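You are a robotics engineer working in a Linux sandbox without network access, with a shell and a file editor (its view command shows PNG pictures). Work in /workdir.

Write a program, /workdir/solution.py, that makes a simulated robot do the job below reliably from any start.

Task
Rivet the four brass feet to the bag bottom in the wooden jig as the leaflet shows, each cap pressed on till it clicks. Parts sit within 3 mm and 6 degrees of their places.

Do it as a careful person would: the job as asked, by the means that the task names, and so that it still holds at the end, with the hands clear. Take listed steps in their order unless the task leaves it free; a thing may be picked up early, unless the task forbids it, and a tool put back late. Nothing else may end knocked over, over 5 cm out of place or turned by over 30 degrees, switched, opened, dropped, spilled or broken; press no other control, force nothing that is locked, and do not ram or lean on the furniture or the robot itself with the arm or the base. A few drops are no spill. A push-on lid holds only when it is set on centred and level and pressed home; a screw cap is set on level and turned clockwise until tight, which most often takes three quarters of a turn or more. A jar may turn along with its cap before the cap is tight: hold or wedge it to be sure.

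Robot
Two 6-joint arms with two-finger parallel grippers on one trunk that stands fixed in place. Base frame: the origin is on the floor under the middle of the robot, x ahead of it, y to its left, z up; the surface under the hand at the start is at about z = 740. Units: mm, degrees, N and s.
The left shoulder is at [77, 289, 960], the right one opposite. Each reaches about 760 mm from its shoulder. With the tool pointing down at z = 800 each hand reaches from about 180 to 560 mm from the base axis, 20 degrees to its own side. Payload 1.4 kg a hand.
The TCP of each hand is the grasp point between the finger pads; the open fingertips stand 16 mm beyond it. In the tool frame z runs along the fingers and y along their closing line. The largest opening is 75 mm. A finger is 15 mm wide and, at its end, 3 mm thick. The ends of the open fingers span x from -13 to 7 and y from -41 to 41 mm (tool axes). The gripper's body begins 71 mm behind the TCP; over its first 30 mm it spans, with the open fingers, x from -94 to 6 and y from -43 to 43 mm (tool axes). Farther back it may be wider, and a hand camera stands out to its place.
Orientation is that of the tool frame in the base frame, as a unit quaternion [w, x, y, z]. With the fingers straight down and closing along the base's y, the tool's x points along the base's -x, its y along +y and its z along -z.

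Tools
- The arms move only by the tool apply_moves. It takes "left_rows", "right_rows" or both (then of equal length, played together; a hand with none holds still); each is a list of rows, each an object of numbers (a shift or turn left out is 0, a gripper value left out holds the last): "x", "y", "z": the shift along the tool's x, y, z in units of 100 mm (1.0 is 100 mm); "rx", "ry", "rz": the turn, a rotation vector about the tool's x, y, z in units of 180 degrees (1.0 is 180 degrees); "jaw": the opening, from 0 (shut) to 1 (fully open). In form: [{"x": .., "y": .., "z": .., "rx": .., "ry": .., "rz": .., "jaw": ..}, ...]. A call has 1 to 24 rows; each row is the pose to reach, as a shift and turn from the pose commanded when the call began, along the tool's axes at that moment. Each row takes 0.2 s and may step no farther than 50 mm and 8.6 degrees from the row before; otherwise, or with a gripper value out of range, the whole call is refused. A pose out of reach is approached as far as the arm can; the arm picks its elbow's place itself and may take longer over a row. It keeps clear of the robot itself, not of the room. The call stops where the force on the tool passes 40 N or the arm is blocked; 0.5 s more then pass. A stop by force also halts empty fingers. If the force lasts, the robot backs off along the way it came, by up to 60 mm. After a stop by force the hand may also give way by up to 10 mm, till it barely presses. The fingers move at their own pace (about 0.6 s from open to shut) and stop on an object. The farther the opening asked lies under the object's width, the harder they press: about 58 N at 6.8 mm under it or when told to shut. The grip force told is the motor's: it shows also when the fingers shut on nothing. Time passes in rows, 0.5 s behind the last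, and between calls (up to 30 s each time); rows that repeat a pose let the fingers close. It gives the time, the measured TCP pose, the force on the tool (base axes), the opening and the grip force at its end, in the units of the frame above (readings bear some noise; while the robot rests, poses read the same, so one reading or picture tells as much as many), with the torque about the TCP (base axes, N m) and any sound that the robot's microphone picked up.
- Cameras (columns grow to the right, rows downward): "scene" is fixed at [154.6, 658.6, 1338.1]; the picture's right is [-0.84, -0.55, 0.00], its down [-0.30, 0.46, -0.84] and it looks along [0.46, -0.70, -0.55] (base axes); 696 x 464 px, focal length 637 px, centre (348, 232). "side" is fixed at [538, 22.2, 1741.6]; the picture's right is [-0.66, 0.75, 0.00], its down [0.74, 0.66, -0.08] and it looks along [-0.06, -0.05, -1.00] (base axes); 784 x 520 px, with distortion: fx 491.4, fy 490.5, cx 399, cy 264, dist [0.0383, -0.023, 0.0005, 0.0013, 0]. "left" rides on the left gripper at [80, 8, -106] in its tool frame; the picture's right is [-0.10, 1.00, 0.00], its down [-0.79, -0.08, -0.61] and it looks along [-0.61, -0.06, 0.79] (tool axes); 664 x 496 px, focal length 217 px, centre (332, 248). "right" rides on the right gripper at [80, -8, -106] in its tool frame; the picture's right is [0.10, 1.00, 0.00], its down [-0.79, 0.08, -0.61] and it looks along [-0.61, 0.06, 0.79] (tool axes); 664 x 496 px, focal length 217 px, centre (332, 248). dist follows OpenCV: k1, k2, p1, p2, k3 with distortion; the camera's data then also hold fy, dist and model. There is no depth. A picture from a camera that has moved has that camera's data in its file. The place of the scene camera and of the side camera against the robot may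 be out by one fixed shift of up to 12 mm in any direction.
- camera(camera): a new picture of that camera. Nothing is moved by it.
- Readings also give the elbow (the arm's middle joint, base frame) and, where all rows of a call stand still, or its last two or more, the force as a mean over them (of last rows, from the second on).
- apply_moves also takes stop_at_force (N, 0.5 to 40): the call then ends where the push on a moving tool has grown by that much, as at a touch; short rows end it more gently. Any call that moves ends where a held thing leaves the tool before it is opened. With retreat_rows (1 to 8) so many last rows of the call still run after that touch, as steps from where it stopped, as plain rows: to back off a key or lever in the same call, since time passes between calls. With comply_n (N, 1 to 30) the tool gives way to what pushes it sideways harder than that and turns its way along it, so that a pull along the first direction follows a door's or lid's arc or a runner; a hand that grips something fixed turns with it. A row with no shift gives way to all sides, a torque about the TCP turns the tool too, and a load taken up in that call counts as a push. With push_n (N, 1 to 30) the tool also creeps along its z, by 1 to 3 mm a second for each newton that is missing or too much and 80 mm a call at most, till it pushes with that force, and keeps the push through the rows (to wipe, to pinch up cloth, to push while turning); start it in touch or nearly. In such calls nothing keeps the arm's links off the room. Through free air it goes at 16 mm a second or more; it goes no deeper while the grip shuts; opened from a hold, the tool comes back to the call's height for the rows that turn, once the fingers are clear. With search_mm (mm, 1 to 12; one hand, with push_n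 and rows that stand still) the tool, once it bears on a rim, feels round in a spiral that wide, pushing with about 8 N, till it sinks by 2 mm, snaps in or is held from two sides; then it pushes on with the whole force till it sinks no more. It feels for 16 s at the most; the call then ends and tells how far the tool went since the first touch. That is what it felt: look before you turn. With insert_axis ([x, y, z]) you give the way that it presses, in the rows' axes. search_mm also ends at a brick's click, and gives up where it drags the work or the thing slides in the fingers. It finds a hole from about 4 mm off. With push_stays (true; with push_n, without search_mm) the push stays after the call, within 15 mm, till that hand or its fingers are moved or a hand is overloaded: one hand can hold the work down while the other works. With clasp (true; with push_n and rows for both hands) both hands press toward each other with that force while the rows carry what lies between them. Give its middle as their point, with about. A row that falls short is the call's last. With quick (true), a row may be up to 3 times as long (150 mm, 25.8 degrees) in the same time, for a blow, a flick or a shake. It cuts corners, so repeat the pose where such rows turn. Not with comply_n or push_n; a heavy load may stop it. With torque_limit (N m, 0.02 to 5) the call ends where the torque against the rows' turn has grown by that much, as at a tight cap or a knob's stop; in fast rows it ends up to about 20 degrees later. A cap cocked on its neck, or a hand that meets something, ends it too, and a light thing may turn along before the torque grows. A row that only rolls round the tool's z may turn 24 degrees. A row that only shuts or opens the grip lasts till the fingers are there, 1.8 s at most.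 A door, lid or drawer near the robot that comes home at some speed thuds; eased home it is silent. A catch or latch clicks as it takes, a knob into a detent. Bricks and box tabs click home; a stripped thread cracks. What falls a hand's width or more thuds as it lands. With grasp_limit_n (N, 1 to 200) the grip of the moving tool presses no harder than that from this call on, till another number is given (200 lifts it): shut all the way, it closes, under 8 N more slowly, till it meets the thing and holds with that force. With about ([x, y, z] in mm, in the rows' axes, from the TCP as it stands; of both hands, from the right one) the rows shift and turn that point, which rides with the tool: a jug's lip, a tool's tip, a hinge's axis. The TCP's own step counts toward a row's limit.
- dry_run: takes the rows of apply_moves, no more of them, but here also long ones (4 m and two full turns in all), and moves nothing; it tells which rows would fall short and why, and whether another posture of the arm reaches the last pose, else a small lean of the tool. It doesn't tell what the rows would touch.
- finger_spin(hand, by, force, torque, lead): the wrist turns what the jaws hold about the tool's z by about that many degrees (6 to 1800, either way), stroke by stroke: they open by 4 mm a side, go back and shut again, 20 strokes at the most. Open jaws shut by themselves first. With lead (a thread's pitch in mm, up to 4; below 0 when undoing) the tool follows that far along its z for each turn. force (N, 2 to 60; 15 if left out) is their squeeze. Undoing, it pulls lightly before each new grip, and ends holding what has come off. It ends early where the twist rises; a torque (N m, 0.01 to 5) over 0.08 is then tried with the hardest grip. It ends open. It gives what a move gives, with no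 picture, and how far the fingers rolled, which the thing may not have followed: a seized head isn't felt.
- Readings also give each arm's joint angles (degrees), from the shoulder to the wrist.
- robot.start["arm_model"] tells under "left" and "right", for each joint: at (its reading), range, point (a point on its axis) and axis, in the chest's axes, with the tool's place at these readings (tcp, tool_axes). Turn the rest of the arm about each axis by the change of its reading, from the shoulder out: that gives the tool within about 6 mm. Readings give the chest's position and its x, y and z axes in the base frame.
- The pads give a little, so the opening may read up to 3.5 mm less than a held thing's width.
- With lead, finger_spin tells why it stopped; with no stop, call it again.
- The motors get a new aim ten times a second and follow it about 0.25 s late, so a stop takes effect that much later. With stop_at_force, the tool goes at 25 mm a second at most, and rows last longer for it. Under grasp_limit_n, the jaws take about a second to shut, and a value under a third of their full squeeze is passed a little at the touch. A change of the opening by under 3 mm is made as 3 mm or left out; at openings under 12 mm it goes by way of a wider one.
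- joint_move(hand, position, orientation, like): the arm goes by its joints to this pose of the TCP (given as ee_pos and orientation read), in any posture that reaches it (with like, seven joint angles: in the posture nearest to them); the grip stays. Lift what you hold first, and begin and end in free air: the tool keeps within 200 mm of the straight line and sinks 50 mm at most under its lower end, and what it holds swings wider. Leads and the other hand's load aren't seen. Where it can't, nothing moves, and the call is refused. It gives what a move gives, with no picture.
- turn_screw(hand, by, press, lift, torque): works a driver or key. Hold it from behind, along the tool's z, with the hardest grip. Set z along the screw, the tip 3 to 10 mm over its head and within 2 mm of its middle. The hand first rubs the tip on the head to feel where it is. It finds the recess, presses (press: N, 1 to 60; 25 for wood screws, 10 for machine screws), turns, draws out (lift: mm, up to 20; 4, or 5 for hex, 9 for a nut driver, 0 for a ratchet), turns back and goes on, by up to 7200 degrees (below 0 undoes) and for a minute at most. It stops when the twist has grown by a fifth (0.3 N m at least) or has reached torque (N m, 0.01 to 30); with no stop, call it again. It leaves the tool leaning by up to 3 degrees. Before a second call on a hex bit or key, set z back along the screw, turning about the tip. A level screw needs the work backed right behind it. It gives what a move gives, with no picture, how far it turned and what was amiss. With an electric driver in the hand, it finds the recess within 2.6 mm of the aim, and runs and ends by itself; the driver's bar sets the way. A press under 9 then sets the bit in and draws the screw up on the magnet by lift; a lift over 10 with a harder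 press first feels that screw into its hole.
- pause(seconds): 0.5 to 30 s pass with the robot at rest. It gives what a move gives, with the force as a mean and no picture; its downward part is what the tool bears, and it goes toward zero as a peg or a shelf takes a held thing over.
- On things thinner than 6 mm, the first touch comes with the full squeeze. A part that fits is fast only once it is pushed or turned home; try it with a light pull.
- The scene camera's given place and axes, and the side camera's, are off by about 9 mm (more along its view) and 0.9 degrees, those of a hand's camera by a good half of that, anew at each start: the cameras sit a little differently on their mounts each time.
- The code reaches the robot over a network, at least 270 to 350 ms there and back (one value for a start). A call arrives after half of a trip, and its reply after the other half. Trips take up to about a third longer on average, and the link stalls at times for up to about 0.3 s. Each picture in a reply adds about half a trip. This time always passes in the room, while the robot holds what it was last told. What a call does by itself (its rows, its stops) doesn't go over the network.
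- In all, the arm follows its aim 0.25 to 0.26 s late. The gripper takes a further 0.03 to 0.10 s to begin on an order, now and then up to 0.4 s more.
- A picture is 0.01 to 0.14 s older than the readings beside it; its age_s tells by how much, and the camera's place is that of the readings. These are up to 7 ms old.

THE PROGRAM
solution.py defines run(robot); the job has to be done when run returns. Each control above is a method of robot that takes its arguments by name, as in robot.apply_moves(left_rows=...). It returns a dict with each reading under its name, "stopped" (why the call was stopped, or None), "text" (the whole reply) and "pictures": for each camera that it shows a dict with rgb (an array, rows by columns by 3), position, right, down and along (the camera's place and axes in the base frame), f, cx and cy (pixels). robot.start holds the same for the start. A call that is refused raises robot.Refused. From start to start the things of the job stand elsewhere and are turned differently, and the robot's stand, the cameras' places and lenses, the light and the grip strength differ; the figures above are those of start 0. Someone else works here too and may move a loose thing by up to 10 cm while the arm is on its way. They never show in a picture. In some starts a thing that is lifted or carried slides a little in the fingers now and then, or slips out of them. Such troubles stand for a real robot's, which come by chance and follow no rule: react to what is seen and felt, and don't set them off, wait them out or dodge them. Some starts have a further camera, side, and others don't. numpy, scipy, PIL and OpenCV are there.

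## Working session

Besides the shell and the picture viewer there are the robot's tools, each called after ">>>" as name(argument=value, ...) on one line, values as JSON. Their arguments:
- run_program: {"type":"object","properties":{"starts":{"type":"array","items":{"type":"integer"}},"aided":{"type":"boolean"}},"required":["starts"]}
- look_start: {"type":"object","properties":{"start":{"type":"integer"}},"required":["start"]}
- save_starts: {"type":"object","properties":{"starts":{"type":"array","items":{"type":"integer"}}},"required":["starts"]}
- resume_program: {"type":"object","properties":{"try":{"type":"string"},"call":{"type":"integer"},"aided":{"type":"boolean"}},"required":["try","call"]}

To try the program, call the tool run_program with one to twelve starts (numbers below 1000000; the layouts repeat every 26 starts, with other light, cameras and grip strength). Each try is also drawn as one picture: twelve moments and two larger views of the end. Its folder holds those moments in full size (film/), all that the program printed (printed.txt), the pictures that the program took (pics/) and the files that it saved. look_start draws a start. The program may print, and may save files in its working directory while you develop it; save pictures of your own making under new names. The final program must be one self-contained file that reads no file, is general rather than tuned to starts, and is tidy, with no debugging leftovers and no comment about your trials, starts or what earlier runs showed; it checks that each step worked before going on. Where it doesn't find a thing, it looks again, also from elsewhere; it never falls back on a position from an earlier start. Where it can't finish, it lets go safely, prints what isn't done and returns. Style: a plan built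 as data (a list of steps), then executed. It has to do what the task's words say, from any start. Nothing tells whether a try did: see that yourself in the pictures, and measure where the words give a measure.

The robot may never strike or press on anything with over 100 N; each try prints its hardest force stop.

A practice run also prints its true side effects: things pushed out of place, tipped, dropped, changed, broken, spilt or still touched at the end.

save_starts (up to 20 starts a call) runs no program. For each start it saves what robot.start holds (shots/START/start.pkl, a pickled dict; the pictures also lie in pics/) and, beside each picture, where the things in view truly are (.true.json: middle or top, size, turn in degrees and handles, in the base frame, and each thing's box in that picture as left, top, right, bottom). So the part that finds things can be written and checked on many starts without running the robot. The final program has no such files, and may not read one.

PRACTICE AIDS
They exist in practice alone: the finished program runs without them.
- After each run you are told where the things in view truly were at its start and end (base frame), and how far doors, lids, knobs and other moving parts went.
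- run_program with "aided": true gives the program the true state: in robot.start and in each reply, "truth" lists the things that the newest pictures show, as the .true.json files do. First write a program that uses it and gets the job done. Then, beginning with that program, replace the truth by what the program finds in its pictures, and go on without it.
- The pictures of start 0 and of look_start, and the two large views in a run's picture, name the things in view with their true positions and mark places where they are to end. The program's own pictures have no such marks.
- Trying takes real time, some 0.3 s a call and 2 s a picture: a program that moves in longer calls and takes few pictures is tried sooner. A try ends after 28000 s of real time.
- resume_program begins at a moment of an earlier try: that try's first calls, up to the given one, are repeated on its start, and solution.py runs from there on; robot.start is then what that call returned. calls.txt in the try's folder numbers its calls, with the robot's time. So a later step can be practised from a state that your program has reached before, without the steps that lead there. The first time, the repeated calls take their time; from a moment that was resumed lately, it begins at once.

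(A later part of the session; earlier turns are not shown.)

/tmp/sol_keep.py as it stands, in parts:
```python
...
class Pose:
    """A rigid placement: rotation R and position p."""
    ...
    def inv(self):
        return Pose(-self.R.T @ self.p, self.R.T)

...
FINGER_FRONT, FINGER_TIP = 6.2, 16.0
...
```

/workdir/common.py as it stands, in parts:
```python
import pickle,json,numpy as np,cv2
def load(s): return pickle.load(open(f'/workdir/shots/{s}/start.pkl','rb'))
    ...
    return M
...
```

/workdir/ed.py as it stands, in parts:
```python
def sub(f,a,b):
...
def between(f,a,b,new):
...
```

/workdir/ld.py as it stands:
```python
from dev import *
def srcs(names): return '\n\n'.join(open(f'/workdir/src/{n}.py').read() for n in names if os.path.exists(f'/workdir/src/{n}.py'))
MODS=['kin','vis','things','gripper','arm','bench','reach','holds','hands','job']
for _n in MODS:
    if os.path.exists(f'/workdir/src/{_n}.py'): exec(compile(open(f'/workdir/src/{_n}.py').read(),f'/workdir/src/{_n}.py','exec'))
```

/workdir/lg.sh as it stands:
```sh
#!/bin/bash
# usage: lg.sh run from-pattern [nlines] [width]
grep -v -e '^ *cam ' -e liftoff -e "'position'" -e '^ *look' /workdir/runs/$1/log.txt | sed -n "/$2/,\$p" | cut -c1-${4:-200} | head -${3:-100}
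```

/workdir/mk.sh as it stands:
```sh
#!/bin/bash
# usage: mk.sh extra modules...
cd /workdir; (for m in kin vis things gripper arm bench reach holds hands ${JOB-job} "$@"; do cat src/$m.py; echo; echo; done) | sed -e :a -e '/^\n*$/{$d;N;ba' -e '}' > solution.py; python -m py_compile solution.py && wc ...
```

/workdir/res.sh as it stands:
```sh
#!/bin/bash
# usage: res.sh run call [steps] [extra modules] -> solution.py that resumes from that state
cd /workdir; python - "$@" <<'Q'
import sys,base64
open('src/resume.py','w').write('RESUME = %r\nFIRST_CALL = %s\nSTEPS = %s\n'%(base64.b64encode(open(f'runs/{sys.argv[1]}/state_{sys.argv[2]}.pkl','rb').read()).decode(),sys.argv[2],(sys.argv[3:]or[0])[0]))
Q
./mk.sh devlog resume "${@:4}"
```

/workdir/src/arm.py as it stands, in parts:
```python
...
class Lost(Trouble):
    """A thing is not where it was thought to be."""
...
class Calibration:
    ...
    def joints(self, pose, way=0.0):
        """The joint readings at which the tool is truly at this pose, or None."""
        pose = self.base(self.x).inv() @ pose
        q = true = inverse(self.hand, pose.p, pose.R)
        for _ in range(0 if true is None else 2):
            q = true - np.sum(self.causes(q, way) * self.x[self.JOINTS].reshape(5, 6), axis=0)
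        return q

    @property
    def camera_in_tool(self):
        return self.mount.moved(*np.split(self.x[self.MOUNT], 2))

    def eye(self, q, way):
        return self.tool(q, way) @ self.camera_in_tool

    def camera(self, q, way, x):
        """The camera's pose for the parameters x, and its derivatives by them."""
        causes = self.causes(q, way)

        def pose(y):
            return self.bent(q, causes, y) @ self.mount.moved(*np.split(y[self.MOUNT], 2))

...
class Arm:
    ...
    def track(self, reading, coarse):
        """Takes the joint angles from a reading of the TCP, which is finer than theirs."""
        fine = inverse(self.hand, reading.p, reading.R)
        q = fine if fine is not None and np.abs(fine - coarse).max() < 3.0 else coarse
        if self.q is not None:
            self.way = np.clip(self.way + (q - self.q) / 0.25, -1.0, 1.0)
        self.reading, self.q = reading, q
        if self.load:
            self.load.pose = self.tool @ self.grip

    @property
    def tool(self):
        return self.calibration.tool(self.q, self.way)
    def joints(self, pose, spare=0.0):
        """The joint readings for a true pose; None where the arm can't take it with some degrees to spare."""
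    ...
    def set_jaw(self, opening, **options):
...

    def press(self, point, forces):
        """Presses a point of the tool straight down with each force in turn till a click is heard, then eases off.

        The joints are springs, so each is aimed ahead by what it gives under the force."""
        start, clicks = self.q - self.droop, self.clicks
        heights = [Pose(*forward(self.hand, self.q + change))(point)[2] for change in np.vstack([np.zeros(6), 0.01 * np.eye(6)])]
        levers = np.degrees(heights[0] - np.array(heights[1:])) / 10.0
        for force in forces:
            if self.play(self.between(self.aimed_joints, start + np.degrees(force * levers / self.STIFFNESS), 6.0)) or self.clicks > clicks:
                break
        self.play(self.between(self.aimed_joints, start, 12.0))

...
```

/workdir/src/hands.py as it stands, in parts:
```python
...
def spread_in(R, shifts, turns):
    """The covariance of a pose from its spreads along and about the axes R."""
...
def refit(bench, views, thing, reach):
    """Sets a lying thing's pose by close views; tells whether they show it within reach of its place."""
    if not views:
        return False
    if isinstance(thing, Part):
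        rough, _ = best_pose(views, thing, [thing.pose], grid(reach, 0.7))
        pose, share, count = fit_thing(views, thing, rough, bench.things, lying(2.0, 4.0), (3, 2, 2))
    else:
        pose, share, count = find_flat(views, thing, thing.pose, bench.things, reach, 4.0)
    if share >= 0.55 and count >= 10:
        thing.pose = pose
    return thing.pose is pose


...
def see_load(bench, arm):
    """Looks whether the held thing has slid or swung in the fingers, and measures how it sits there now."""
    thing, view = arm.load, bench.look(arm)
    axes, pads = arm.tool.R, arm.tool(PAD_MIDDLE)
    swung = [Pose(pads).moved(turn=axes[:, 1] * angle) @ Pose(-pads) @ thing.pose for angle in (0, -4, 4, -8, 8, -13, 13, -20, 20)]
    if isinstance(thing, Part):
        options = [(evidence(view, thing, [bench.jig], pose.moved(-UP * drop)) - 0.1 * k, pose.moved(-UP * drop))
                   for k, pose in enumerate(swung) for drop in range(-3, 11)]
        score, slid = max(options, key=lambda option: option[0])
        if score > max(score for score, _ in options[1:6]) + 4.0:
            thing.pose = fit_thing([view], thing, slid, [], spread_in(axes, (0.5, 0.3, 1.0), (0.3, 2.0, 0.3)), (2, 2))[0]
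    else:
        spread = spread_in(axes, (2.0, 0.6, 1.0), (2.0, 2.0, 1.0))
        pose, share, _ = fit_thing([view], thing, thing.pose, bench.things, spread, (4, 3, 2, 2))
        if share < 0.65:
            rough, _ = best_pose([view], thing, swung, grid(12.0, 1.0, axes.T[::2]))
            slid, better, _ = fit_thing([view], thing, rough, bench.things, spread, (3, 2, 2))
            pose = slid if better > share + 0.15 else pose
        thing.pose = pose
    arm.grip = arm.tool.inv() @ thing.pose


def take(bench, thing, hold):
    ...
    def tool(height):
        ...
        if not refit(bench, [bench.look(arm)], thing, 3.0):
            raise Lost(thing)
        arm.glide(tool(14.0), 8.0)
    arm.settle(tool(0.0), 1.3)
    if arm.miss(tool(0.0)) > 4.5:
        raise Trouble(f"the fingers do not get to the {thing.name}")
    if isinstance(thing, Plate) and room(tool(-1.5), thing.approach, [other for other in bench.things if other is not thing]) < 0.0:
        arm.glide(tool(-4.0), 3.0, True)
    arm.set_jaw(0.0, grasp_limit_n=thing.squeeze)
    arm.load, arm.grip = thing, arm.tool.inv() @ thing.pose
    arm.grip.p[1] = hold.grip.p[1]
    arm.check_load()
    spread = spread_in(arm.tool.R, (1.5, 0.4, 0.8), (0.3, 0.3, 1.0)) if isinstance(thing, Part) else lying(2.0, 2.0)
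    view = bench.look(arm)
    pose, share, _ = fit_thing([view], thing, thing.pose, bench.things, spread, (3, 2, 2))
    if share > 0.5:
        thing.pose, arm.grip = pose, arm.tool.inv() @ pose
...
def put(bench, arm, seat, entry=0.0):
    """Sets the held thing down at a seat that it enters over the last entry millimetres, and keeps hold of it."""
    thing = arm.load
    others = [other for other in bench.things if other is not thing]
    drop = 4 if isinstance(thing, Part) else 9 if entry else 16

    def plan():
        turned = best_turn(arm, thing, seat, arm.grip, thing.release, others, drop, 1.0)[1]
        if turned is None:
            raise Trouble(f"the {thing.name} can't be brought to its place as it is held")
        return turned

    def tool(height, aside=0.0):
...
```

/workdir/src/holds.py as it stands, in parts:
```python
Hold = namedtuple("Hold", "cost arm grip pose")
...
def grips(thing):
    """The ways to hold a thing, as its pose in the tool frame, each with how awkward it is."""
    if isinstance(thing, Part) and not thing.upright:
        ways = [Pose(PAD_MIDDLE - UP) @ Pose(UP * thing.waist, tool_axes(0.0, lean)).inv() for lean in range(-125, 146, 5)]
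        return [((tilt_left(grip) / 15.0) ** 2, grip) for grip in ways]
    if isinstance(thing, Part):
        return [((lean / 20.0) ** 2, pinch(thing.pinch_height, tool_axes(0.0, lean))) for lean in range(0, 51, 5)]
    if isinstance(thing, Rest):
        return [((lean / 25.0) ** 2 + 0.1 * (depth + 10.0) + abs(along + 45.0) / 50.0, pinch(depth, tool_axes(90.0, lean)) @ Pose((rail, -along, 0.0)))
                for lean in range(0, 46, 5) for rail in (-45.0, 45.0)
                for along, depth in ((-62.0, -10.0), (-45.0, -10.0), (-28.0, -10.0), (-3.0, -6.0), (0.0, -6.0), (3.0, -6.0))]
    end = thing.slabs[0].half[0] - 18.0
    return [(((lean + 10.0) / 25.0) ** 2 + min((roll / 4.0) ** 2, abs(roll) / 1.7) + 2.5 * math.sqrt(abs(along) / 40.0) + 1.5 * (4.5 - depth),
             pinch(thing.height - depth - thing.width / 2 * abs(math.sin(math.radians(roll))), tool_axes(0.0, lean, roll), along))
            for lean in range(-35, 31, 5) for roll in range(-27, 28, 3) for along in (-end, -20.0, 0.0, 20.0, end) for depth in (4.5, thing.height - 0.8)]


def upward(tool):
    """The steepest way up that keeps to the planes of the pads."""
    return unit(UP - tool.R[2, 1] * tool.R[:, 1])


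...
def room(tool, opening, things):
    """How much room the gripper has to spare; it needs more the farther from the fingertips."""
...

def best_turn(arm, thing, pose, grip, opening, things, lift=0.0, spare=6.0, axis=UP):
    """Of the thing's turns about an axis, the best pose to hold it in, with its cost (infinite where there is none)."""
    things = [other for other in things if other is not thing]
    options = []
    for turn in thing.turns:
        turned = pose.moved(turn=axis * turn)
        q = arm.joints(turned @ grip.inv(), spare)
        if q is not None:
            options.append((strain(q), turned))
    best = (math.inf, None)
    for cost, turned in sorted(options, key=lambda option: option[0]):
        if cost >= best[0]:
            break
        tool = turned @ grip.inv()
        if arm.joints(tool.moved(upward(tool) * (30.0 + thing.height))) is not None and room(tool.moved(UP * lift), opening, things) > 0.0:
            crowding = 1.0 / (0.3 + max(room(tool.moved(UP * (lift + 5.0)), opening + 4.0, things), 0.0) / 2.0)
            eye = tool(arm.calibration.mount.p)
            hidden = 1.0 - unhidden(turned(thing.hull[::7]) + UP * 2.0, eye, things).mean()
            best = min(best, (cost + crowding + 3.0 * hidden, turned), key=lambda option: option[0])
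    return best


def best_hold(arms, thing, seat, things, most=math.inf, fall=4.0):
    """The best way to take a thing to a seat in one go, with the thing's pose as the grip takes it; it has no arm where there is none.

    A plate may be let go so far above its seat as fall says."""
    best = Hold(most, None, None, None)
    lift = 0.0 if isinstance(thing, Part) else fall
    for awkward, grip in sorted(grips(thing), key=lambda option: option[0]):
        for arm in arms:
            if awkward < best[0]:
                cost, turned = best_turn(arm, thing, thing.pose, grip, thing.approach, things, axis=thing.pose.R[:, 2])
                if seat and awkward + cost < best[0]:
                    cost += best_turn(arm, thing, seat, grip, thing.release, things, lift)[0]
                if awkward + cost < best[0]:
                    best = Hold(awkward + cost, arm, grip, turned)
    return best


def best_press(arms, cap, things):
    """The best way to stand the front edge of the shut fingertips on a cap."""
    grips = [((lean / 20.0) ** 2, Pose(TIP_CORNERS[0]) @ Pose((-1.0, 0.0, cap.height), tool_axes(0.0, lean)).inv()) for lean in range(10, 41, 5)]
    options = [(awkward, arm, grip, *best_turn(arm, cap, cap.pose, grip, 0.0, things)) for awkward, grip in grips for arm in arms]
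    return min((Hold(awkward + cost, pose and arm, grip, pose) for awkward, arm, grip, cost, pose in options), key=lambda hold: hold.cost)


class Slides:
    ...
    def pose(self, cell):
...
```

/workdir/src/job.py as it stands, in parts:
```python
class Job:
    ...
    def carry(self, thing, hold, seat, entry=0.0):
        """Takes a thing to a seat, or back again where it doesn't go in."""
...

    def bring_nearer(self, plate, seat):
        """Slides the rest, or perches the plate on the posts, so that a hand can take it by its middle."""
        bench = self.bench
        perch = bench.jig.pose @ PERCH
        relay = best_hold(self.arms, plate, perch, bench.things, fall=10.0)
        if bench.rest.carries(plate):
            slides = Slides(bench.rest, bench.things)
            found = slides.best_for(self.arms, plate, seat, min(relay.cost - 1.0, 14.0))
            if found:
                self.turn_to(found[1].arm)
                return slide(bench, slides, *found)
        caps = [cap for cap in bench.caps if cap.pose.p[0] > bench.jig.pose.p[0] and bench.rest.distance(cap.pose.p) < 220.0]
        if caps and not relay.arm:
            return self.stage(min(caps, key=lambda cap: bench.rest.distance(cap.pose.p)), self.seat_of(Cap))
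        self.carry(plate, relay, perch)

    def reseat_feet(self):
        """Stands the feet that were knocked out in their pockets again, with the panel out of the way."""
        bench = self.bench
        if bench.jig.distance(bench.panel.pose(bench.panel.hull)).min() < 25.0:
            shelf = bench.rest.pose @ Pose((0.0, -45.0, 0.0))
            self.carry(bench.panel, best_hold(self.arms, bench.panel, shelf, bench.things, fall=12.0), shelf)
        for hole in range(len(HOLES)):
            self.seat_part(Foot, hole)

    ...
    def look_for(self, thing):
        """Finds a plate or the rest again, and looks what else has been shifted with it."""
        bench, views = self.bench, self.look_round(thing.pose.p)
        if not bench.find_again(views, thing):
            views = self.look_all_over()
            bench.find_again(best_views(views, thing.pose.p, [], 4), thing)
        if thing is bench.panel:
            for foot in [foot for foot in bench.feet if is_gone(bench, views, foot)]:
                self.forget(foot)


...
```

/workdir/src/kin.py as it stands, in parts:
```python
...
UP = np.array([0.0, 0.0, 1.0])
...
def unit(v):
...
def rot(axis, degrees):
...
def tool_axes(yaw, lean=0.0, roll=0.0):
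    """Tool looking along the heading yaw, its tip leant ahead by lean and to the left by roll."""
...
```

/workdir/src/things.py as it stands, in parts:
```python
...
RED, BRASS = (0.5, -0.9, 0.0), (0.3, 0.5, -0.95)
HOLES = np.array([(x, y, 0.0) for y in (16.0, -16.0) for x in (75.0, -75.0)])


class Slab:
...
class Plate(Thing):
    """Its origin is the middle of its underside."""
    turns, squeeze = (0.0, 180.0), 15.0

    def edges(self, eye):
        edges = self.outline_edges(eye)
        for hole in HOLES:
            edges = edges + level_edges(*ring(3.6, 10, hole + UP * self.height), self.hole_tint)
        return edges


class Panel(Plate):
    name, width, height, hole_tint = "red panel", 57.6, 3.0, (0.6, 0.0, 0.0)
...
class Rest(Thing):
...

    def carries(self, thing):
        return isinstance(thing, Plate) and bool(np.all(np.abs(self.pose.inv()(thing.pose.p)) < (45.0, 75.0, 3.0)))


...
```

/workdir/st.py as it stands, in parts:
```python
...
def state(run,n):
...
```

>>> run_program(starts=[0,1,3])

```text
start 0: the program ran to its end; ended at 683 s after 361 calls; force stops 0; side effects: none; picture: runs/026_start0/film.png
truly, at the start (base frame, mm): red bottom panel middle [615.0, 68.0, 755.0], turned -97.0 degrees; bottom stiffener middle [701.0, 57.0, 756.0], turned -97.0 degrees; brass bag foot middle [396.0, 170.0, 754.0], turned -100.0 degrees; brass bag foot middle [680.0, 262.0, 754.0], turned 159.0 degrees; brass bag foot middle [433.0, -18.0, 754.0], turned 15.0 degrees; brass bag foot middle [519.0, 200.0, 754.0], turned 34.0 degrees; rivet cap middle [339.0, -3.0, 746.0], turned -67.0 degrees; rivet cap middle [567.0, -191.0, 746.0], turned -108.0 degrees; rivet cap middle [503.0, -270.0, 746.0], turned -178.0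 degrees; rivet cap middle [439.0, 118.0, 746.0], turned -165.0 degrees; black cord lock plunger middle [510.0, 387.0, 763.0], turned -90.0 degrees; panel rest middle [659.0, 62.0, 747.0], turned -97.0 degrees; teal cord lock plunger middle [570.0, 387.0, 763.0], turned -90.0 degrees; cord lock spring middle [510.0, 443.0, 755.0], turned -90.0 degrees
truly, at the end (base frame, mm): red bottom panel middle [510.0, 30.0, 765.0], turned -91.0 degrees; bottom stiffener middle [510.0, 31.0, 769.0], turned -91.0 degrees; brass bag foot middle [526.0, 105.0, 764.0], turned -96.0 degrees; brass bag foot middle [495.0, 105.0, 764.0], turned 132.0 degrees; brass bag foot middle [526.0, -45.0, 764.0], turned 4.0 degrees; brass bag foot middle [494.0, -45.0, 764.0], turned 7.0 degrees; rivet cap middle [526.0, -45.0, 778.0], turned -112.0 degrees; rivet cap middle [495.0, 105.0, 777.0], turned -72.0 degrees; rivet cap middle [494.0, -45.0, 778.0], turned -156.0 degrees; rivet cap middle [526.0, 105.0, 778.0], turned -162.0 degrees; cord lock spring middle [510.0, 443.0, 755.0], turned -90.0 degrees; black cord lock plunger middle [510.0, 387.0, 763.0], turned -90.0 degrees; cord lock spring middle [570.0, 443.0, 755.0], turned -90.0 degrees; teal cord lock plunger middle [570.0, 387.0, 763.0], turned -90.0 degrees; spring block middle [570.0, 415.0, 746.0], turned -90.0 degrees; cord lock spring middle [630.0, 443.0, 755.0], turned -90.0 degrees
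press cap 1 on till it clicks: the cap is not where it was
All four feet are riveted.

start 1: the program ran to its end; ended at 695 s after 395 calls; force stops 0; side effects: none; picture: runs/026_start1/film.png
truly, at the start (base frame, mm): red bottom panel middle [556.0, 90.0, 755.0], turned -93.0 degrees; bottom stiffener middle [643.0, 85.0, 756.0], turned -93.0 degrees; brass bag foot middle [423.0, 233.0, 754.0], turned 148.0 degrees; brass bag foot middle [566.0, 265.0, 754.0], turned -127.0 degrees; brass bag foot middle [363.0, 104.0, 754.0], turned 34.0 degrees; brass bag foot middle [716.0, 328.0, 754.0], turned 86.0 degrees; rivet cap middle [529.0, -39.0, 746.0], turned 157.0 degrees; rivet cap middle [499.0, -91.0, 746.0], turned 73.0 degrees; rivet cap middle [543.0, -184.0, 746.0], turned -57.0 degrees; rivet cap middle [358.0, -218.0, 746.0], turned -31.0 degrees; panel rest middle [601.0, 87.0, 747.0], turned -93.0 degrees; black cord lock plunger middle [460.0, 437.0, 763.0], turned -90.0 degrees; teal cord lock plunger middle [520.0, 437.0, 763.0], turned -90.0 degrees; cord lock spring middle [460.0, 493.0, 755.0], turned -90.0 degrees; spring block middle [520.0, 465.0, 746.0], turned -90.0 degrees; red cord lock plunger middle [580.0, 437.0, 763.0], turned -90.0 degrees
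truly, at the end (base frame, mm): red bottom panel middle [460.0, 80.0, 765.0], turned -90.0 degrees; bottom stiffener middle [459.0, 80.0, 769.0], turned 90.0 degrees; brass bag foot middle [476.0, 155.0, 764.0], turned 145.0 degrees; brass bag foot middle [444.0, 5.0, 764.0], turned -162.0 degrees; brass bag foot middle [475.0, 5.0, 764.0], turned 15.0 degrees; brass bag foot middle [444.0, 155.0, 764.0], turned 67.0 degrees; rivet cap middle [444.0, 155.0, 777.0], turned 168.0 degrees; rivet cap middle [476.0, 155.0, 777.0], turned 100.0 degrees; rivet cap middle [444.0, 5.0, 777.0], turned -45.0 degrees; rivet cap middle [476.0, 5.0, 778.0], turned -4.0 degrees; black cord lock plunger middle [460.0, 437.0, 763.0], turned -90.0 degrees; cord lock spring middle [460.0, 493.0, 755.0], turned -90.0 degrees; teal cord lock plunger middle [520.0, 437.0, 763.0], turned -90.0 degrees; spring block middle [520.0, 465.0, 746.0], turned -90.0 degrees; cord lock spring middle [520.0, 493.0, 755.0], turned -90.0 degrees; red cord lock plunger middle [580.0, 437.0, 763.0], turned -90.0 degrees
All four feet are riveted.

start 3: the program ran to its end; ended at 673 s after 379 calls; force stops 0; side effects: none; picture: runs/026_start3/film.png
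truly, at the start (base frame, mm): red bottom panel middle [560.0, -20.0, 755.0], turned -90.0 degrees; bottom stiffener middle [647.0, -20.0, 756.0], turned -90.0 degrees; brass bag foot middle [501.0, 132.0, 754.0], turned -104.0 degrees; brass bag foot middle [569.0, 175.0, 754.0], turned 4.0 degrees; brass bag foot middle [414.0, 193.0, 754.0], turned -120.0 degrees; brass bag foot middle [576.0, 114.0, 754.0], turned 144.0 degrees; rivet cap middle [415.0, -226.0, 746.0], turned -37.0 degrees; rivet cap middle [511.0, -275.0, 746.0], turned -3.0 degrees; rivet cap middle [626.0, -171.0, 746.0], turned 155.0 degrees; rivet cap middle [583.0, -275.0, 746.0], turned 168.0 degrees; cord lock spring middle [460.0, 393.0, 755.0], turned -90.0 degrees; black cord lock plunger middle [460.0, 337.0, 763.0], turned -90.0 degrees; cord lock spring middle [520.0, 393.0, 755.0], turned -90.0 degrees; teal cord lock plunger middle [520.0, 337.0, 763.0], turned -90.0 degrees; spring block middle [520.0, 365.0, 746.0], turned -90.0 degrees; cord lock spring middle [580.0, 393.0, 755.0], turned -90.0 degrees
truly, at the end (base frame, mm): red bottom panel middle [460.0, -20.0, 765.0], turned -90.0 degrees; bottom stiffener middle [460.0, -20.0, 769.0], turned -90.0 degrees; brass bag foot middle [476.0, 55.0, 764.0], turned -118.0 degrees; brass bag foot middle [445.0, -95.0, 764.0], turned -26.0 degrees; brass bag foot middle [476.0, -95.0, 764.0], turned -150.0 degrees; brass bag foot middle [444.0, 55.0, 764.0], turned 130.0 degrees; rivet cap middle [475.0, -95.0, 778.0], turned -21.0 degrees; rivet cap middle [476.0, 55.0, 777.0], turned 43.0 degrees; rivet cap middle [444.0, 55.0, 777.0], turned -173.0 degrees; rivet cap middle [445.0, -95.0, 778.0], turned -160.0 degrees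; cord lock spring middle [460.0, 393.0, 755.0], turned -90.0 degrees; black cord lock plunger middle [460.0, 337.0, 763.0], turned -90.0 degrees; cord lock spring middle [520.0, 393.0, 755.0], turned -90.0 degrees; teal cord lock plunger middle [520.0, 337.0, 763.0], turned -90.0 degrees; spring block middle [520.0, 365.0, 746.0], turned -90.0 degrees; cord lock spring middle [580.0, 393.0, 755.0], turned -90.0 degrees
All four feet are riveted.
```

View /workdir/runs/026_start1/film.png

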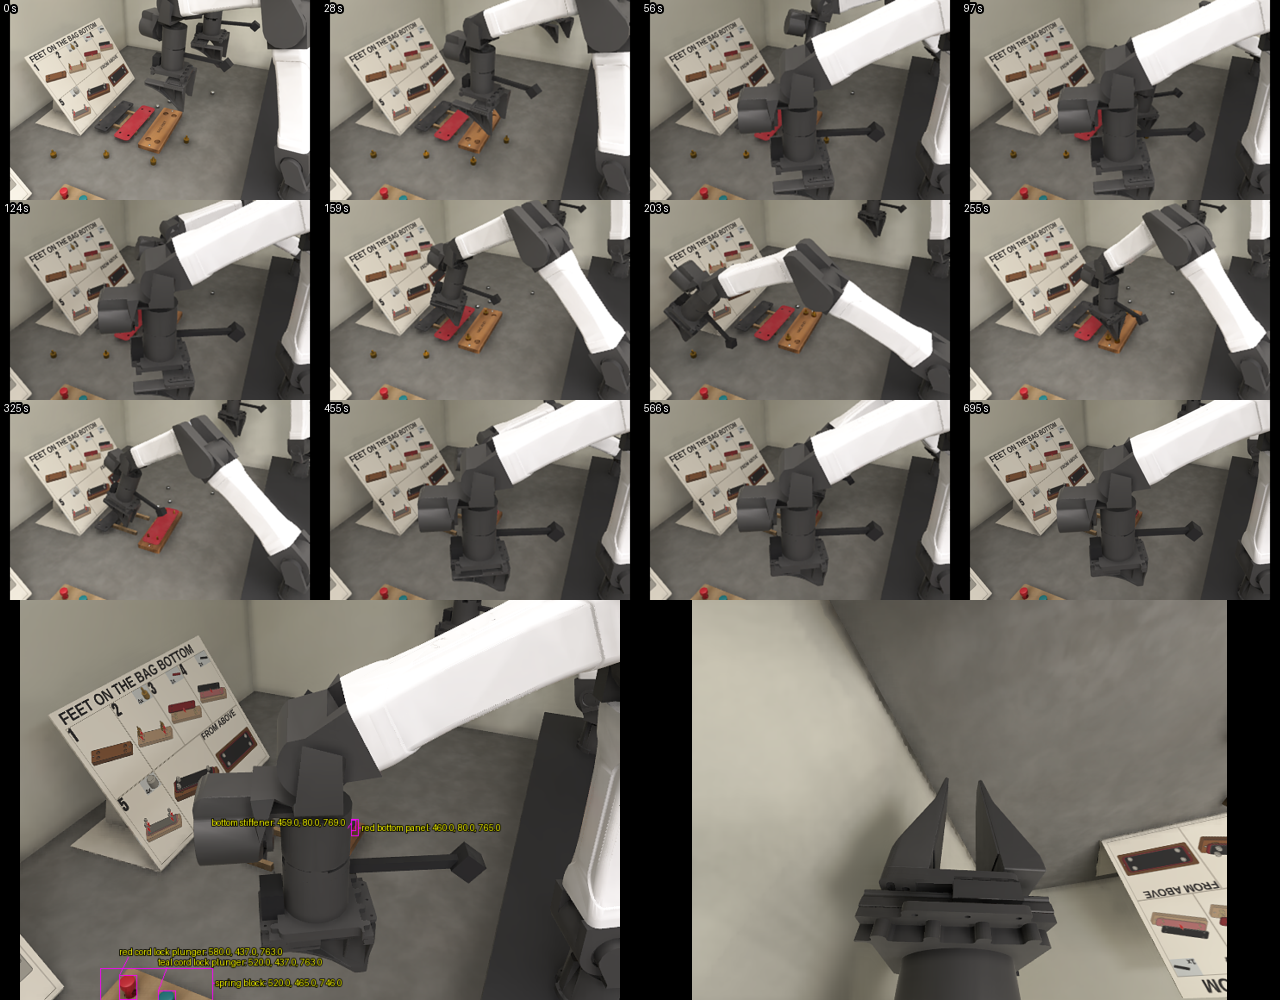

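```bash
cd /workdir; cp solution.py solution_fallback_026.py; ./lg.sh 025_start12 '==' 70 260; ls runs/025_start12 | head -50
```

```text
== lay the red panel on the feet #193
 TAKE right red panel at [ 570. -138.  762.] cost 15.7 lean-15 roll-12 yaw-96 grip [3.6 2.9 6.8] q [ 10.  71.  46.  68.  72. 105.]
    fit red panel [ 570.4 -138.   762.5] d[ 0.62 -0.29  0.    0.   -0.    0.26] share 0.96 n165
  glide #196 t357 F[ 0. -1. -0.] w75.0 g0 to [ 571.3 -143.3  782.3] err [-1.49  0.73 -2.71 -0.02  0.5  -0.09]
    fit red panel [ 570.2 -137.8  762.5] d[-0.21  0.27  0.    0.   -0.    0.01] share 0.93 n141
  glide #198 t359 F[ 0.  0. -0.] w75.0 g0 to [ 568.3 -143.   768.6] err [ 1.37  0.84  1.79  0.05 -0.08 -0.15]
  glide #199 t360 F[1. 0. 1.] w75.0 g0 to [ 568.3 -143.   768.6] err [-0.03  0.23  0.15  0.13 -0.16  0.4 ]
  CALL #200 t362 F[-4.  0. -0.] w57.0 g0 {'grasp_limit_n': 15.0} [] [546.0, -120.3, 771.7]
    fit red panel [ 570.5 -137.6  762.1] d[-0.26  0.65  0.    0.    0.    0.75] share 0.47 n113
 !! play Lost('the red panel is not where it was')
 !! glide Lost('the red panel is not where it was')
 RECOVER #202 Lost('the red panel is not where it was')
 TRUTH [('tom panel', [559.0, -120.0, 756.0], -94.0, 29), ('stiffener', [701.0, -128.0, 756.0], -95.0, 0), (' bag foot', [525.0, -45.0, 764.0], 79.0, 0), (' bag foot', [494.0, -195.0, 764.0], -138.0, 0), (' bag foot', [494.0, -45.0, 764.0], -69.0, 0), (' bag f
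 RECOVER #215 Trouble('neither hand can take the red panel')
 TRUTH [('tom panel', [559.0, -120.0, 756.0], -94.0, 29), ('stiffener', [701.0, -128.0, 756.0], -95.0, 0), (' bag foot', [525.0, -45.0, 764.0], 79.0, 0), (' bag foot', [494.0, -195.0, 764.0], -138.0, 0), (' bag foot', [494.0, -45.0, 764.0], -69.0, 0), (' bag f
 RECOVER #218 Trouble('neither hand can take the red panel')
 TRUTH [('tom panel', [559.0, -120.0, 756.0], -94.0, 29), ('stiffener', [701.0, -128.0, 756.0], -95.0, 0), (' bag foot', [525.0, -45.0, 764.0], 79.0, 0), (' bag foot', [494.0, -195.0, 764.0], -138.0, 0), (' bag foot', [494.0, -45.0, 764.0], -69.0, 0), (' bag f
 RECOVER #220 Trouble('neither hand can take the red panel')
 TRUTH [('tom panel', [559.0, -120.0, 756.0], -94.0, 29), ('stiffener', [701.0, -128.0, 756.0], -95.0, 0), (' bag foot', [525.0, -45.0, 764.0], 79.0, 0), (' bag foot', [494.0, -195.0, 764.0], -138.0, 0), (' bag foot', [494.0, -45.0, 764.0], -69.0, 0), (' bag f
 RECOVER #222 Trouble('neither hand can take the red panel')
 TRUTH [('tom panel', [559.0, -120.0, 756.0], -94.0, 29), ('stiffener', [701.0, -128.0, 756.0], -95.0, 0), (' bag foot', [525.0, -45.0, 764.0], 79.0, 0), (' bag foot', [494.0, -195.0, 764.0], -138.0, 0), (' bag foot', [494.0, -45.0, 764.0], -69.0, 0), (' bag f
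 RECOVER #224 Trouble('neither hand can take the red panel')
 TRUTH [('tom panel', [559.0, -120.0, 756.0], -94.0, 29), ('stiffener', [701.0, -128.0, 756.0], -95.0, 0), (' bag foot', [525.0, -45.0, 764.0], 79.0, 0), (' bag foot', [494.0, -195.0, 764.0], -138.0, 0), (' bag foot', [494.0, -45.0, 764.0], -69.0, 0), (' bag f
== take the hands clear #226
TRUTH [('tom panel', [559.0, -120.0, 756.0], -94.0, 29), ('stiffener', [701.0, -128.0, 756.0], -95.0, 0), (' bag foot', [525.0, -45.0, 764.0], 79.0, 0), (' bag foot', [494.0, -195.0, 764.0], -138.0, 0), (' bag foot', [494.0, -45.0, 764.0], -69.0, 0), (' bag fo
calls.txt
film
film.png
log.txt
o_195.jpg
o_197.jpg
o_201.jpg
o_209.jpg
o_211.jpg
o_213.jpg
o_215.jpg
pics
printed.txt
solution.py
start.pkl
state_193.pkl
state_215.pkl
state_218.pkl
state_220.pkl
state_222.pkl
state_224.pkl
state_226.pkl
views.pkl
wrench.pkl
```

```bash
cd /workdir; python mo.py 025_start12 2 0.6 all 195 197 201 209; python t45.py 025_start12 196 203 right
```

```text
196 apply_moves [ 546.7 -119.9  781.4] aim-read [ 1.  -0.9  1.4 -0.  -0.4  0.1] F [ 0. -1. -0.] q [10.1, 71.8, 0.0, 41.5, 71.9, 72.0, 105.0] 75.0
198 apply_moves [ 546.5 -118.9  772.2] aim-read [-0.7 -0.8 -0.4 -0.  -0.2  0.2] F [ 0.  0. -0.] q [10.2, 71.7, 0.0, 44.0, 69.1, 72.0, 105.0] 75.0
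199 apply_moves [ 545.2 -119.7  770.5] aim-read [ 1.3 -0.8  2.6 -0.1 -0.4 -0.1] F [1. 0. 1.] q [10.2, 71.5, 0.0, 44.7, 68.6, 72.0, 104.5] 75.0
200 apply_moves [ 546.  -120.3  771.7] aim-read [ 0.1  0.4  0.4 -0.  -0.3  0.1] F [-4.  0. -0.] q [10.0, 71.4, 0.0, 44.6, 68.7, 71.9, 104.5] 57.0
202 apply_moves [ 545.7 -120.5  796.4] aim-read [ 1.8 -0.2  1.1 -0.1 -0.6 -0.2] F [-2. -0.  2.] q [10.0, 68.9, 0.0, 44.0, 71.5, 71.7, 104.4] 5.7
203 apply_moves [ 546.4 -120.2  798.6] aim-read [ 0.1 -0.5 -0.6 -0.1 -0.  -0.2] F [-0. -0.  0.] q [10.0, 68.7, 0.0, 44.0, 71.5, 71.6, 104.2] 68.1
```

View /workdir/v/m.png

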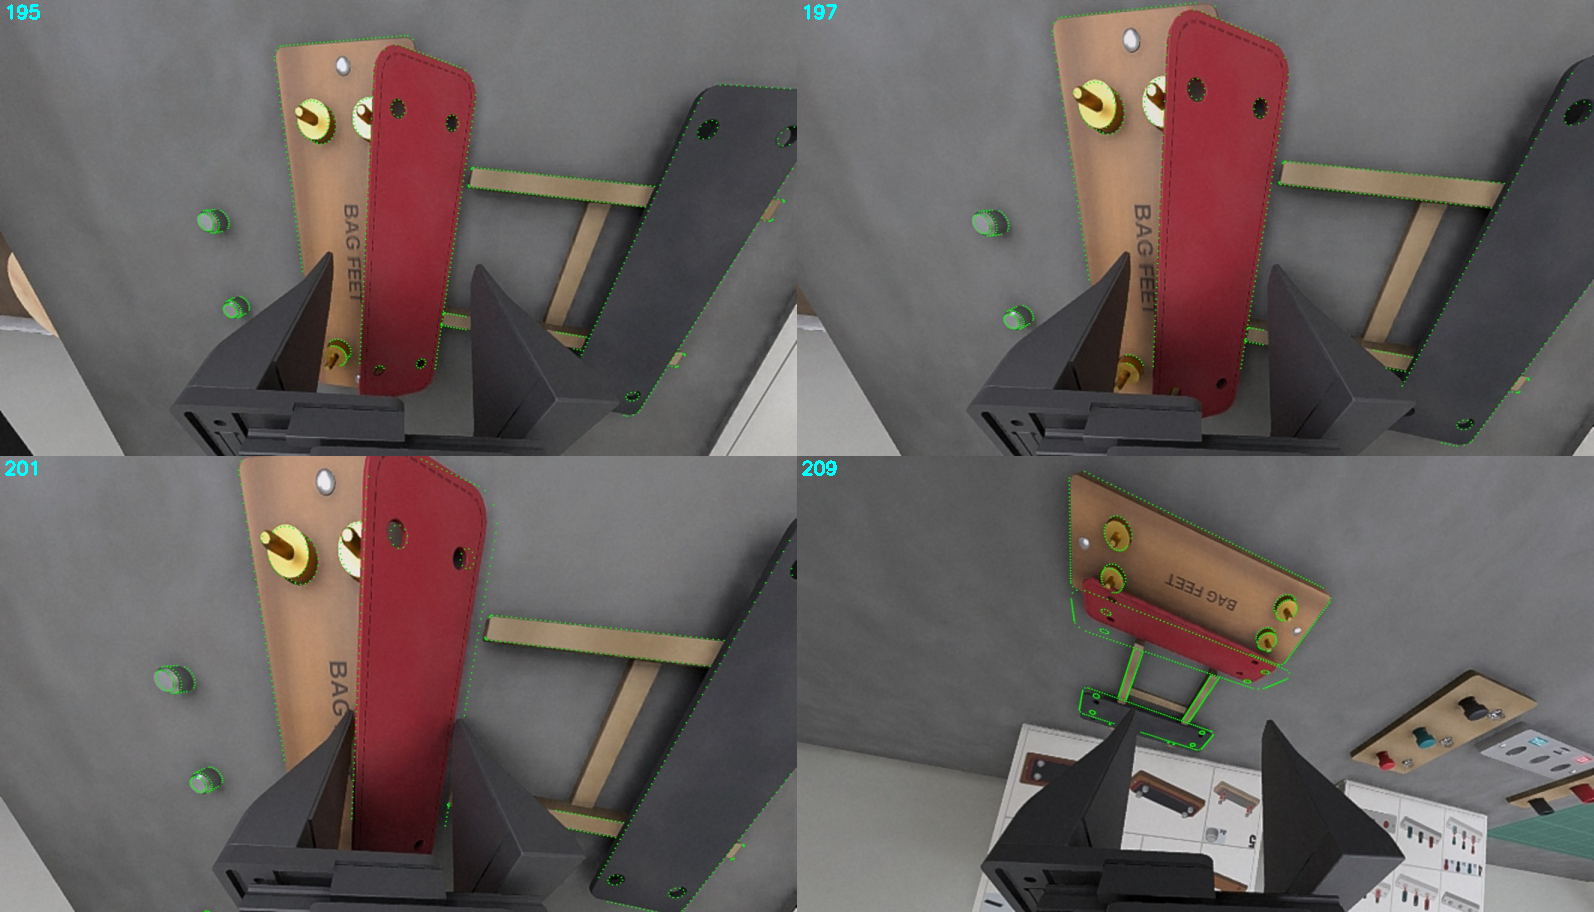

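```bash
cd /workdir; grep -h grasp_limit runs/02[24]_start*/log.txt | sed -e 's/.*\] w/w/' -e 's/\[\].*//' -e "s/{'grasp_limit_n'://" | awk '{split($1,a,"."); print a[1], $2, $3}' | sort | uniq -c | sort -k2 | awk '{printf "%s:%s,%s,%s  ", $1,$2,$3,$4}'; echo; cat t48.py st.py ed.py; grep -n "\.approach\|\.release\|\.width" src/{arm,reach,holds,hands,job,bench}.py | cut -c1-170
```

```text
3:w14,g32,40.0}  5:w14,g33,40.0}  2:w14,g34,40.0}  2:w14,g35,40.0}  1:w14,g36,40.0}  5:w14,g37,40.0}  1:w14,g38,40.0}  2:w14,g40,40.0}  1:w15,g26,40.0}  2:w15,g34,40.0}  1:w15,g35,40.0}  1:w15,g36,40.0}  1:w15,g40,40.0}  1:w4,g21,30.0}  2:w4,g22,30.0}  1:w4,g23,30.0}  1:w4,g28,30.0}  1:w4,g30,30.0}  1:w4,g33,30.0}  1:w4,g39,30.0}  1:w4,g40,30.0}  1:w4,g42,30.0}  1:w4,g43,30.0}  1:w4,g45,30.0}  2:w4,g46,30.0}  3:w4,g48,30.0}  2:w4,g49,30.0}  6:w4,g50,30.0}  1:w4,g55,30.0}  1:w4,g56,30.0}  1:w49,g0,15.0}  1:w49,g11,15.0}  1:w49,g14,15.0}  1:w49,g15,15.0}  1:w5,g18,30.0}  1:w5,g28,30.0}  1:w5,g36,30.0}  2:w52,g0,15.0}  1:w57,g10,15.0}  2:w57,g14,15.0}  1:w57,g3,15.0}  2:w57,g5,15.0}  1:w58,g0,15.0}  2:w59,g0,15.0}  1:w8,g36,40.0}  1:w8,g37,40.0}  1:w9,g35,40.0}  6:w9,g36,40.0}  1:w9,g37,40.0}  2:w9,g39,40.0}  
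from st import *
import time
j=state('024_start12',193);b=j.bench;p=b.panel
for seat,most,fall in ((j.seat_of(p),6.,4.),(b.jig.pose@PERCH,math.inf,10.),(None,math.inf,4.),(b.rest.pose@Pose((0,-45,0)),math.inf,12.)):
    t0=time.time();h=best_hold(j.arms,p,seat,b.things,most,fall);print(h.cost,h.arm and (h.arm.hand,h.grip.p,rotvec(h.grip.R),(h.pose@h.grip.inv()).R[:,2]),time.time()-t0)
from ld import *
import sys,types
_M=sys.modules['solmod']=types.ModuleType('solmod');_M.__dict__.update({k:v for k,v in globals().items() if isinstance(v,type)})
def state(run,n):
    return pickle.load(open(f'/workdir/runs/{run}/state_{n}.pkl','rb'))[0]
def sub(f,a,b):
    f='/workdir/src/'+f+'.py';s=open(f).read(); assert a in s,(f,a); open(f,'w').write(s.replace(a,b,1))
def between(f,a,b,new):
    f='/workdir/src/'+f+'.py';s=open(f).read(); i=s.index(a); j=s.index(b,i) if b else len(s); open(f,'w').write(s[:i]+new+s[j:])
src/arm.py:143:        if self.load and abs(self.opening - self.load.width + 1.0) > 3.0 + 0.05 * self.load.width:
src/holds.py:33:             pinch(thing.height - depth - thing.width / 2 * abs(math.sin(math.radians(roll))), tool_axes(0.0, lean, roll), along))
src/holds.py:85:                cost, turned = best_turn(arm, thing, thing.pose, grip, thing.approach, things, axis=thing.pose.R[:, 2])
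src/holds.py:87:                    cost += best_turn(arm, thing, seat, grip, thing.release, things, lift)[0]
src/holds.py:157:                    ends = [best_turn(arm, self.rest, pose, grip, self.rest.approach, self.fixed + self.riders(pose))[0] for pose in (way[0], way[-1])]
src/holds.py:159:                    if cost < best[0] and all(room(tool, self.rest.width, self.fixed) > 2.0 for tool in tools):
src/holds.py:165:        holds = [(awkward + best_turn(arm, plate, seat, grip, plate.release, self.fixed, 4.0)[0], arm, grip.inv())
src/hands.py:64:    thing.pose, arm.jaw = hold.pose, thing.approach
src/hands.py:85:    if isinstance(thing, Plate) and room(tool(-1.5), thing.approach, [other for other in bench.things if other is not thing]) < 0.0:
src/hands.py:105:    opening, arm.load = arm.load.release, None
src/hands.py:117:        turned = best_turn(arm, thing, seat, arm.grip, thing.release, others, drop, 1.0)[1]
src/hands.py:135:        lowest = next((h for h in range(drop) if room(tool(h), thing.release, others) > -1.0), drop)
src/job.py:120:            if best_turn(hold.arm, part, spot @ stance, hold.grip, part.release, others, 2.0)[0] < 3.0:
```

```bash
cd /workdir; python - <<'Q'
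from ed import *
sub('things','''HOLES = np.array([(x, y, 0.0) for y in (16.0, -16.0) for x in (75.0, -75.0)])
''','''HOLES = np.array([(x, y, 0.0) for y in (16.0, -16.0) for x in (75.0, -75.0)])
Jaws = namedtuple("Jaws", "approach width release")
''')
sub('things','''    @property
    def tilt(self):''','''    def jaws(self, grip):
        """The openings at which the fingers come to the thing in a grip, hold it and leave it."""
        return Jaws(self.approach, self.width, self.release)

    @property
    def tilt(self):''')
sub('things','''    turns, squeeze = (0.0, 180.0), 15.0

''','''    turns, squeeze = (0.0, 180.0), 15.0

    def jaws(self, grip):
        by_faces = abs(grip.R[1, 2]) > 0.7
        return Jaws(17.0, self.height, 70.0) if by_faces else super().jaws(grip)

    def shows_face(self, view):
        return unit(view.pose.p - self.pose.p) @ self.pose.R[:, 2] > 0.35

''')
sub('arm','''        if self.load and abs(self.opening - self.load.width + 1.0) > 3.0 + 0.05 * self.load.width:
            raise Lost(self.load)
''','''        if self.load:
            width = self.load.jaws(self.grip).width
            if abs(self.opening - width + 1.0) > 3.0 + 0.05 * width:
                raise Lost(self.load)
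''')
sub('arm','''    def press(self, point''','''    def grasp(self, squeeze):
        """Shuts the fingers and waits till they bear."""
        for _ in range(3):
            self.set_jaw(0.0, grasp_limit_n=squeeze)
            if self.reply[f"{self.hand}_grip_force"] > 0.5 * squeeze:
                break

    def press(self, point''')
sub('holds','for roll in range(-27, 28, 3) for along','for roll in range(-12, 13, 3) for along')
sub('holds','min((roll / 4.0) ** 2, abs(roll) / 1.7)','min((roll / 4.0) ** 2, abs(roll) / 1.5)')
sub('holds','''def upward(tool):''','''def face_grips(plate):
    """The ways to pinch a plate by its faces at a long edge, the fingers a little steeper than it lies."""
    return [((lean / 25.0) ** 2 + ((slant - 8.0) / 8.0) ** 2 + abs(along) / 30.0 + (10.0 - depth) / 2.0 + raised / 3.0,
             Pose(FINGER_TIP * UP) @ Pose((along, side * (depth - plate.width / 2), plate.height / 2 + raised), tool_axes(0.0, lean, side * (90.0 - slant))).inv())
            for side in (1.0, -1.0) for lean in range(-30, 31, 10) for slant in (0.0, 8.0, 16.0, 24.0)
            for along in (-30.0, 0.0, 30.0) for depth in (10.0, 7.0) for raised in (0.0, 3.0)]


def upward(tool):''')
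sub('holds','''def best_turn(arm, thing, pose, grip, opening, things, lift=0.0, spare=6.0, axis=UP):
    """Of the thing's turns about an axis, the best pose to hold it in, with its cost (infinite where there is none)."""
    things = [other for other in things if other is not thing]
    options = []
''','''def best_turn(arm, thing, pose, grip, opening, things, lift=0.0, spare=6.0, lying=False):
    """Of the thing's turns, the best pose to hold it in, with its cost (infinite where there is none).

    A part that is yet to be set down turns about the upright, anything else about its own axis."""
    things = [other for other in things if other is not thing]
    axis = pose.R[:, 2] if lying or isinstance(thing, Plate) else UP
    options = []
''')
between('holds','def best_hold(','def best_press','''def best_hold(arms, thing, seat, things, most=math.inf, fall=4.0, ways=grips):
    """The best way to take a thing to a seat in one go, with the thing's pose as the grip takes it; it has no arm where there is none.

    A plate may be let go so far above its seat as fall says."""
    best = Hold(most, None, None, None)
    lift = 0.0 if isinstance(thing, Part) else fall
    for awkward, grip in sorted(ways(thing), key=lambda option: option[0]):
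        jaws = thing.jaws(grip)
        for arm in arms:
            if awkward < best.cost:
                cost, turned = best_turn(arm, thing, thing.pose, grip, jaws.approach, things, in_place=True)
                if seat and awkward + cost < best.cost:
                    cost += best_turn(arm, thing, seat, grip, jaws.release, things, lift)[0]
                if awkward + cost < best.cost:
                    best = Hold(awkward + cost, arm, grip, turned)
    return best


''')
sub('holds','spare=6.0, lying=False','spare=6.0, in_place=False')
sub('holds','if lying or isinstance','if in_place or isinstance')
sub('hands','''    if not views:
        return False
''','''    views = [view for view in views if not isinstance(thing, Plate) or thing.shows_face(view)]
    if not views:
        return False
''')
sub('hands','''    else:
        spread = spread_in(axes, (2.0, 0.6, 1.0)''','''    elif thing.shows_face(view):
        spread = spread_in(axes, (2.0, 0.6, 1.0)''')
sub('hands','thing.pose, arm.jaw = hold.pose, thing.approach','thing.pose, arm.jaw = hold.pose, thing.jaws(hold.grip).approach')
sub('hands','room(tool(-1.5), thing.approach,','room(tool(-1.5), arm.jaw,')
sub('hands','arm.set_jaw(0.0, grasp_limit_n=thing.squeeze)','arm.grasp(thing.squeeze)')
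sub('hands','opening, arm.load = arm.load.release, None','opening, arm.load = arm.load.jaws(arm.grip).release, None')
sub('hands','''    thing = arm.load
    others =''','''    thing, release = arm.load, arm.load.jaws(arm.grip).release
    others =''')
sub('hands','arm.grip, thing.release, others, drop','arm.grip, release, others, drop')
sub('hands','room(tool(h), thing.release, others)','room(tool(h), release, others)')
sub('job','''        caps = [cap for cap in bench.caps if cap.pose.p[0]''','''        if plate.tilt > 10.0 and relay.cost > 8.0 and self.lay_flat(plate):
            return
        caps = [cap for cap in bench.caps if cap.pose.p[0]''')
sub('job','''    def bring_nearer(''','''    def lay_flat(self, plate):
        """Pinches a plate that lies aslant by its raised edge and lets it down on the rest; tells whether a hand can."""
        bench, far_edge = self.bench, Pose((0.0, plate.width / 2, 0.0))
        for tilt in (25.0, 35.0, 45.0):
            shelf = bench.rest.shelf @ far_edge @ Pose(R=rot([1, 0, 0], -tilt)) @ far_edge.inv()
            hold = best_hold(self.arms, plate, shelf, bench.things, 12.0, ways=face_grips)
            if hold.arm:
                self.carry(plate, hold, shelf)
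                self.look_for(plate)
                return True
        return False

    def bring_nearer(''')
sub('job','''            shelf = bench.rest.pose @ Pose((0.0, -45.0, 0.0))
            self.carry(bench.panel, best_hold(self.arms, bench.panel, shelf, bench.things, fall=12.0), shelf)
''','''            self.carry(bench.panel, best_hold(self.arms, bench.panel, bench.rest.shelf, bench.things, fall=12.0), bench.rest.shelf)
''')
sub('things','''    def carries(self''','''    @property
    def shelf(self):
        """The place for a plate at its near end."""
        return self.pose @ Pose((0.0, -45.0, 0.0))

    def carries(self''')
sub('job','''        if thing is bench.panel:
            for foot''','''        for other in (bench.rest, bench.panel, bench.stiffener):
            if other is not thing and (other is bench.rest or bench.rest.carries(other)):
                refit(bench, views, other, 21.0)
        if thing is bench.panel:
            for foot''')
Q
cat > t48.py <<'Q'
from st import *
import time
for run,n in (('024_start12',193),('025_start12',215)):
  j=state(run,n);b=j.bench;p=b.panel;print(p.pose.p,p.tilt)
  far=Pose((0,p.width/2,0))
  for tilt in (None,25,35,45):
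    seat=tilt and b.rest.shelf@far@Pose(R=rot([1,0,0],-tilt))@far.inv()
    t0=time.time();h=best_hold(j.arms,p,seat,b.things,12.,ways=face_grips);print(tilt,h.cost,h.arm and (h.arm.hand,h.grip.p.round(1),(h.pose@h.grip.inv()).R[:,2].round(2),h.arm.joints(h.pose@h.grip.inv()).round()),time.time()-t0)
Q
OMP_NUM_THREADS=1 python t48.py
```

```text
[ 569.79 -137.75  762.47] 32.88254906588039
None 0.7934843267786369 ('left', array([ 0. ,  1.1, 34.8]), array([ 0.76, -0.07, -0.65]), array([ 54.,  69.,  58.,  10., 123., -48.])) 0.10440182685852051
25 2.4813093086000264 ('left', array([ 3.2,  3.7, 34.2]), array([ 0.64, -0.25, -0.72]), array([ 51.,  62.,  67.,   6., 108., -51.])) 1.1098713874816895
35 1.5776872965404092 ('right', array([ 3.3, -1.1, 34.5]), array([ 0.75,  0.1 , -0.65]), array([ 34.,  42., 118., -28., 111., -68.])) 0.3455209732055664
45 1.5025266592888524 ('right', array([ 3.3, -1.1, 34.5]), array([ 0.75,  0.1 , -0.65]), array([ 34.,  42., 118., -28., 111., -68.])) 0.35033130645751953
[ 580.16 -139.43  753.78] 29.191100117529558
None 2.385914868131912 ('right', array([ 0. ,  1.8, 35.2]), array([ 0.8 , -0.02, -0.6 ]), array([ 35.,  47., 112., -28., 120., -64.])) 0.3937873840332031
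25 3.4234645989885077 ('left', array([ 3.3, -1.8, 35. ]), array([ 0.78, -0.19, -0.6 ]), array([ 53.,  66.,  69.,  -7., 118., -57.])) 0.8339338302612305
35 3.0671852685718175 ('right', array([ 3.3,  1.8, 35. ]), array([ 0.79,  0.15, -0.6 ]), array([ 32.,  45., 120., -39., 108., -68.])) 0.7170839309692383
45 2.992933630813744 ('right', array([ 3.3,  1.8, 35. ]), array([ 0.79,  0.15, -0.6 ]), array([ 32.,  45., 120., -39., 108., -68.])) 0.6632916927337646
```

```bash
cd /workdir; ./res.sh 024_start12 193 1
```

```text
2171 solution.py
```

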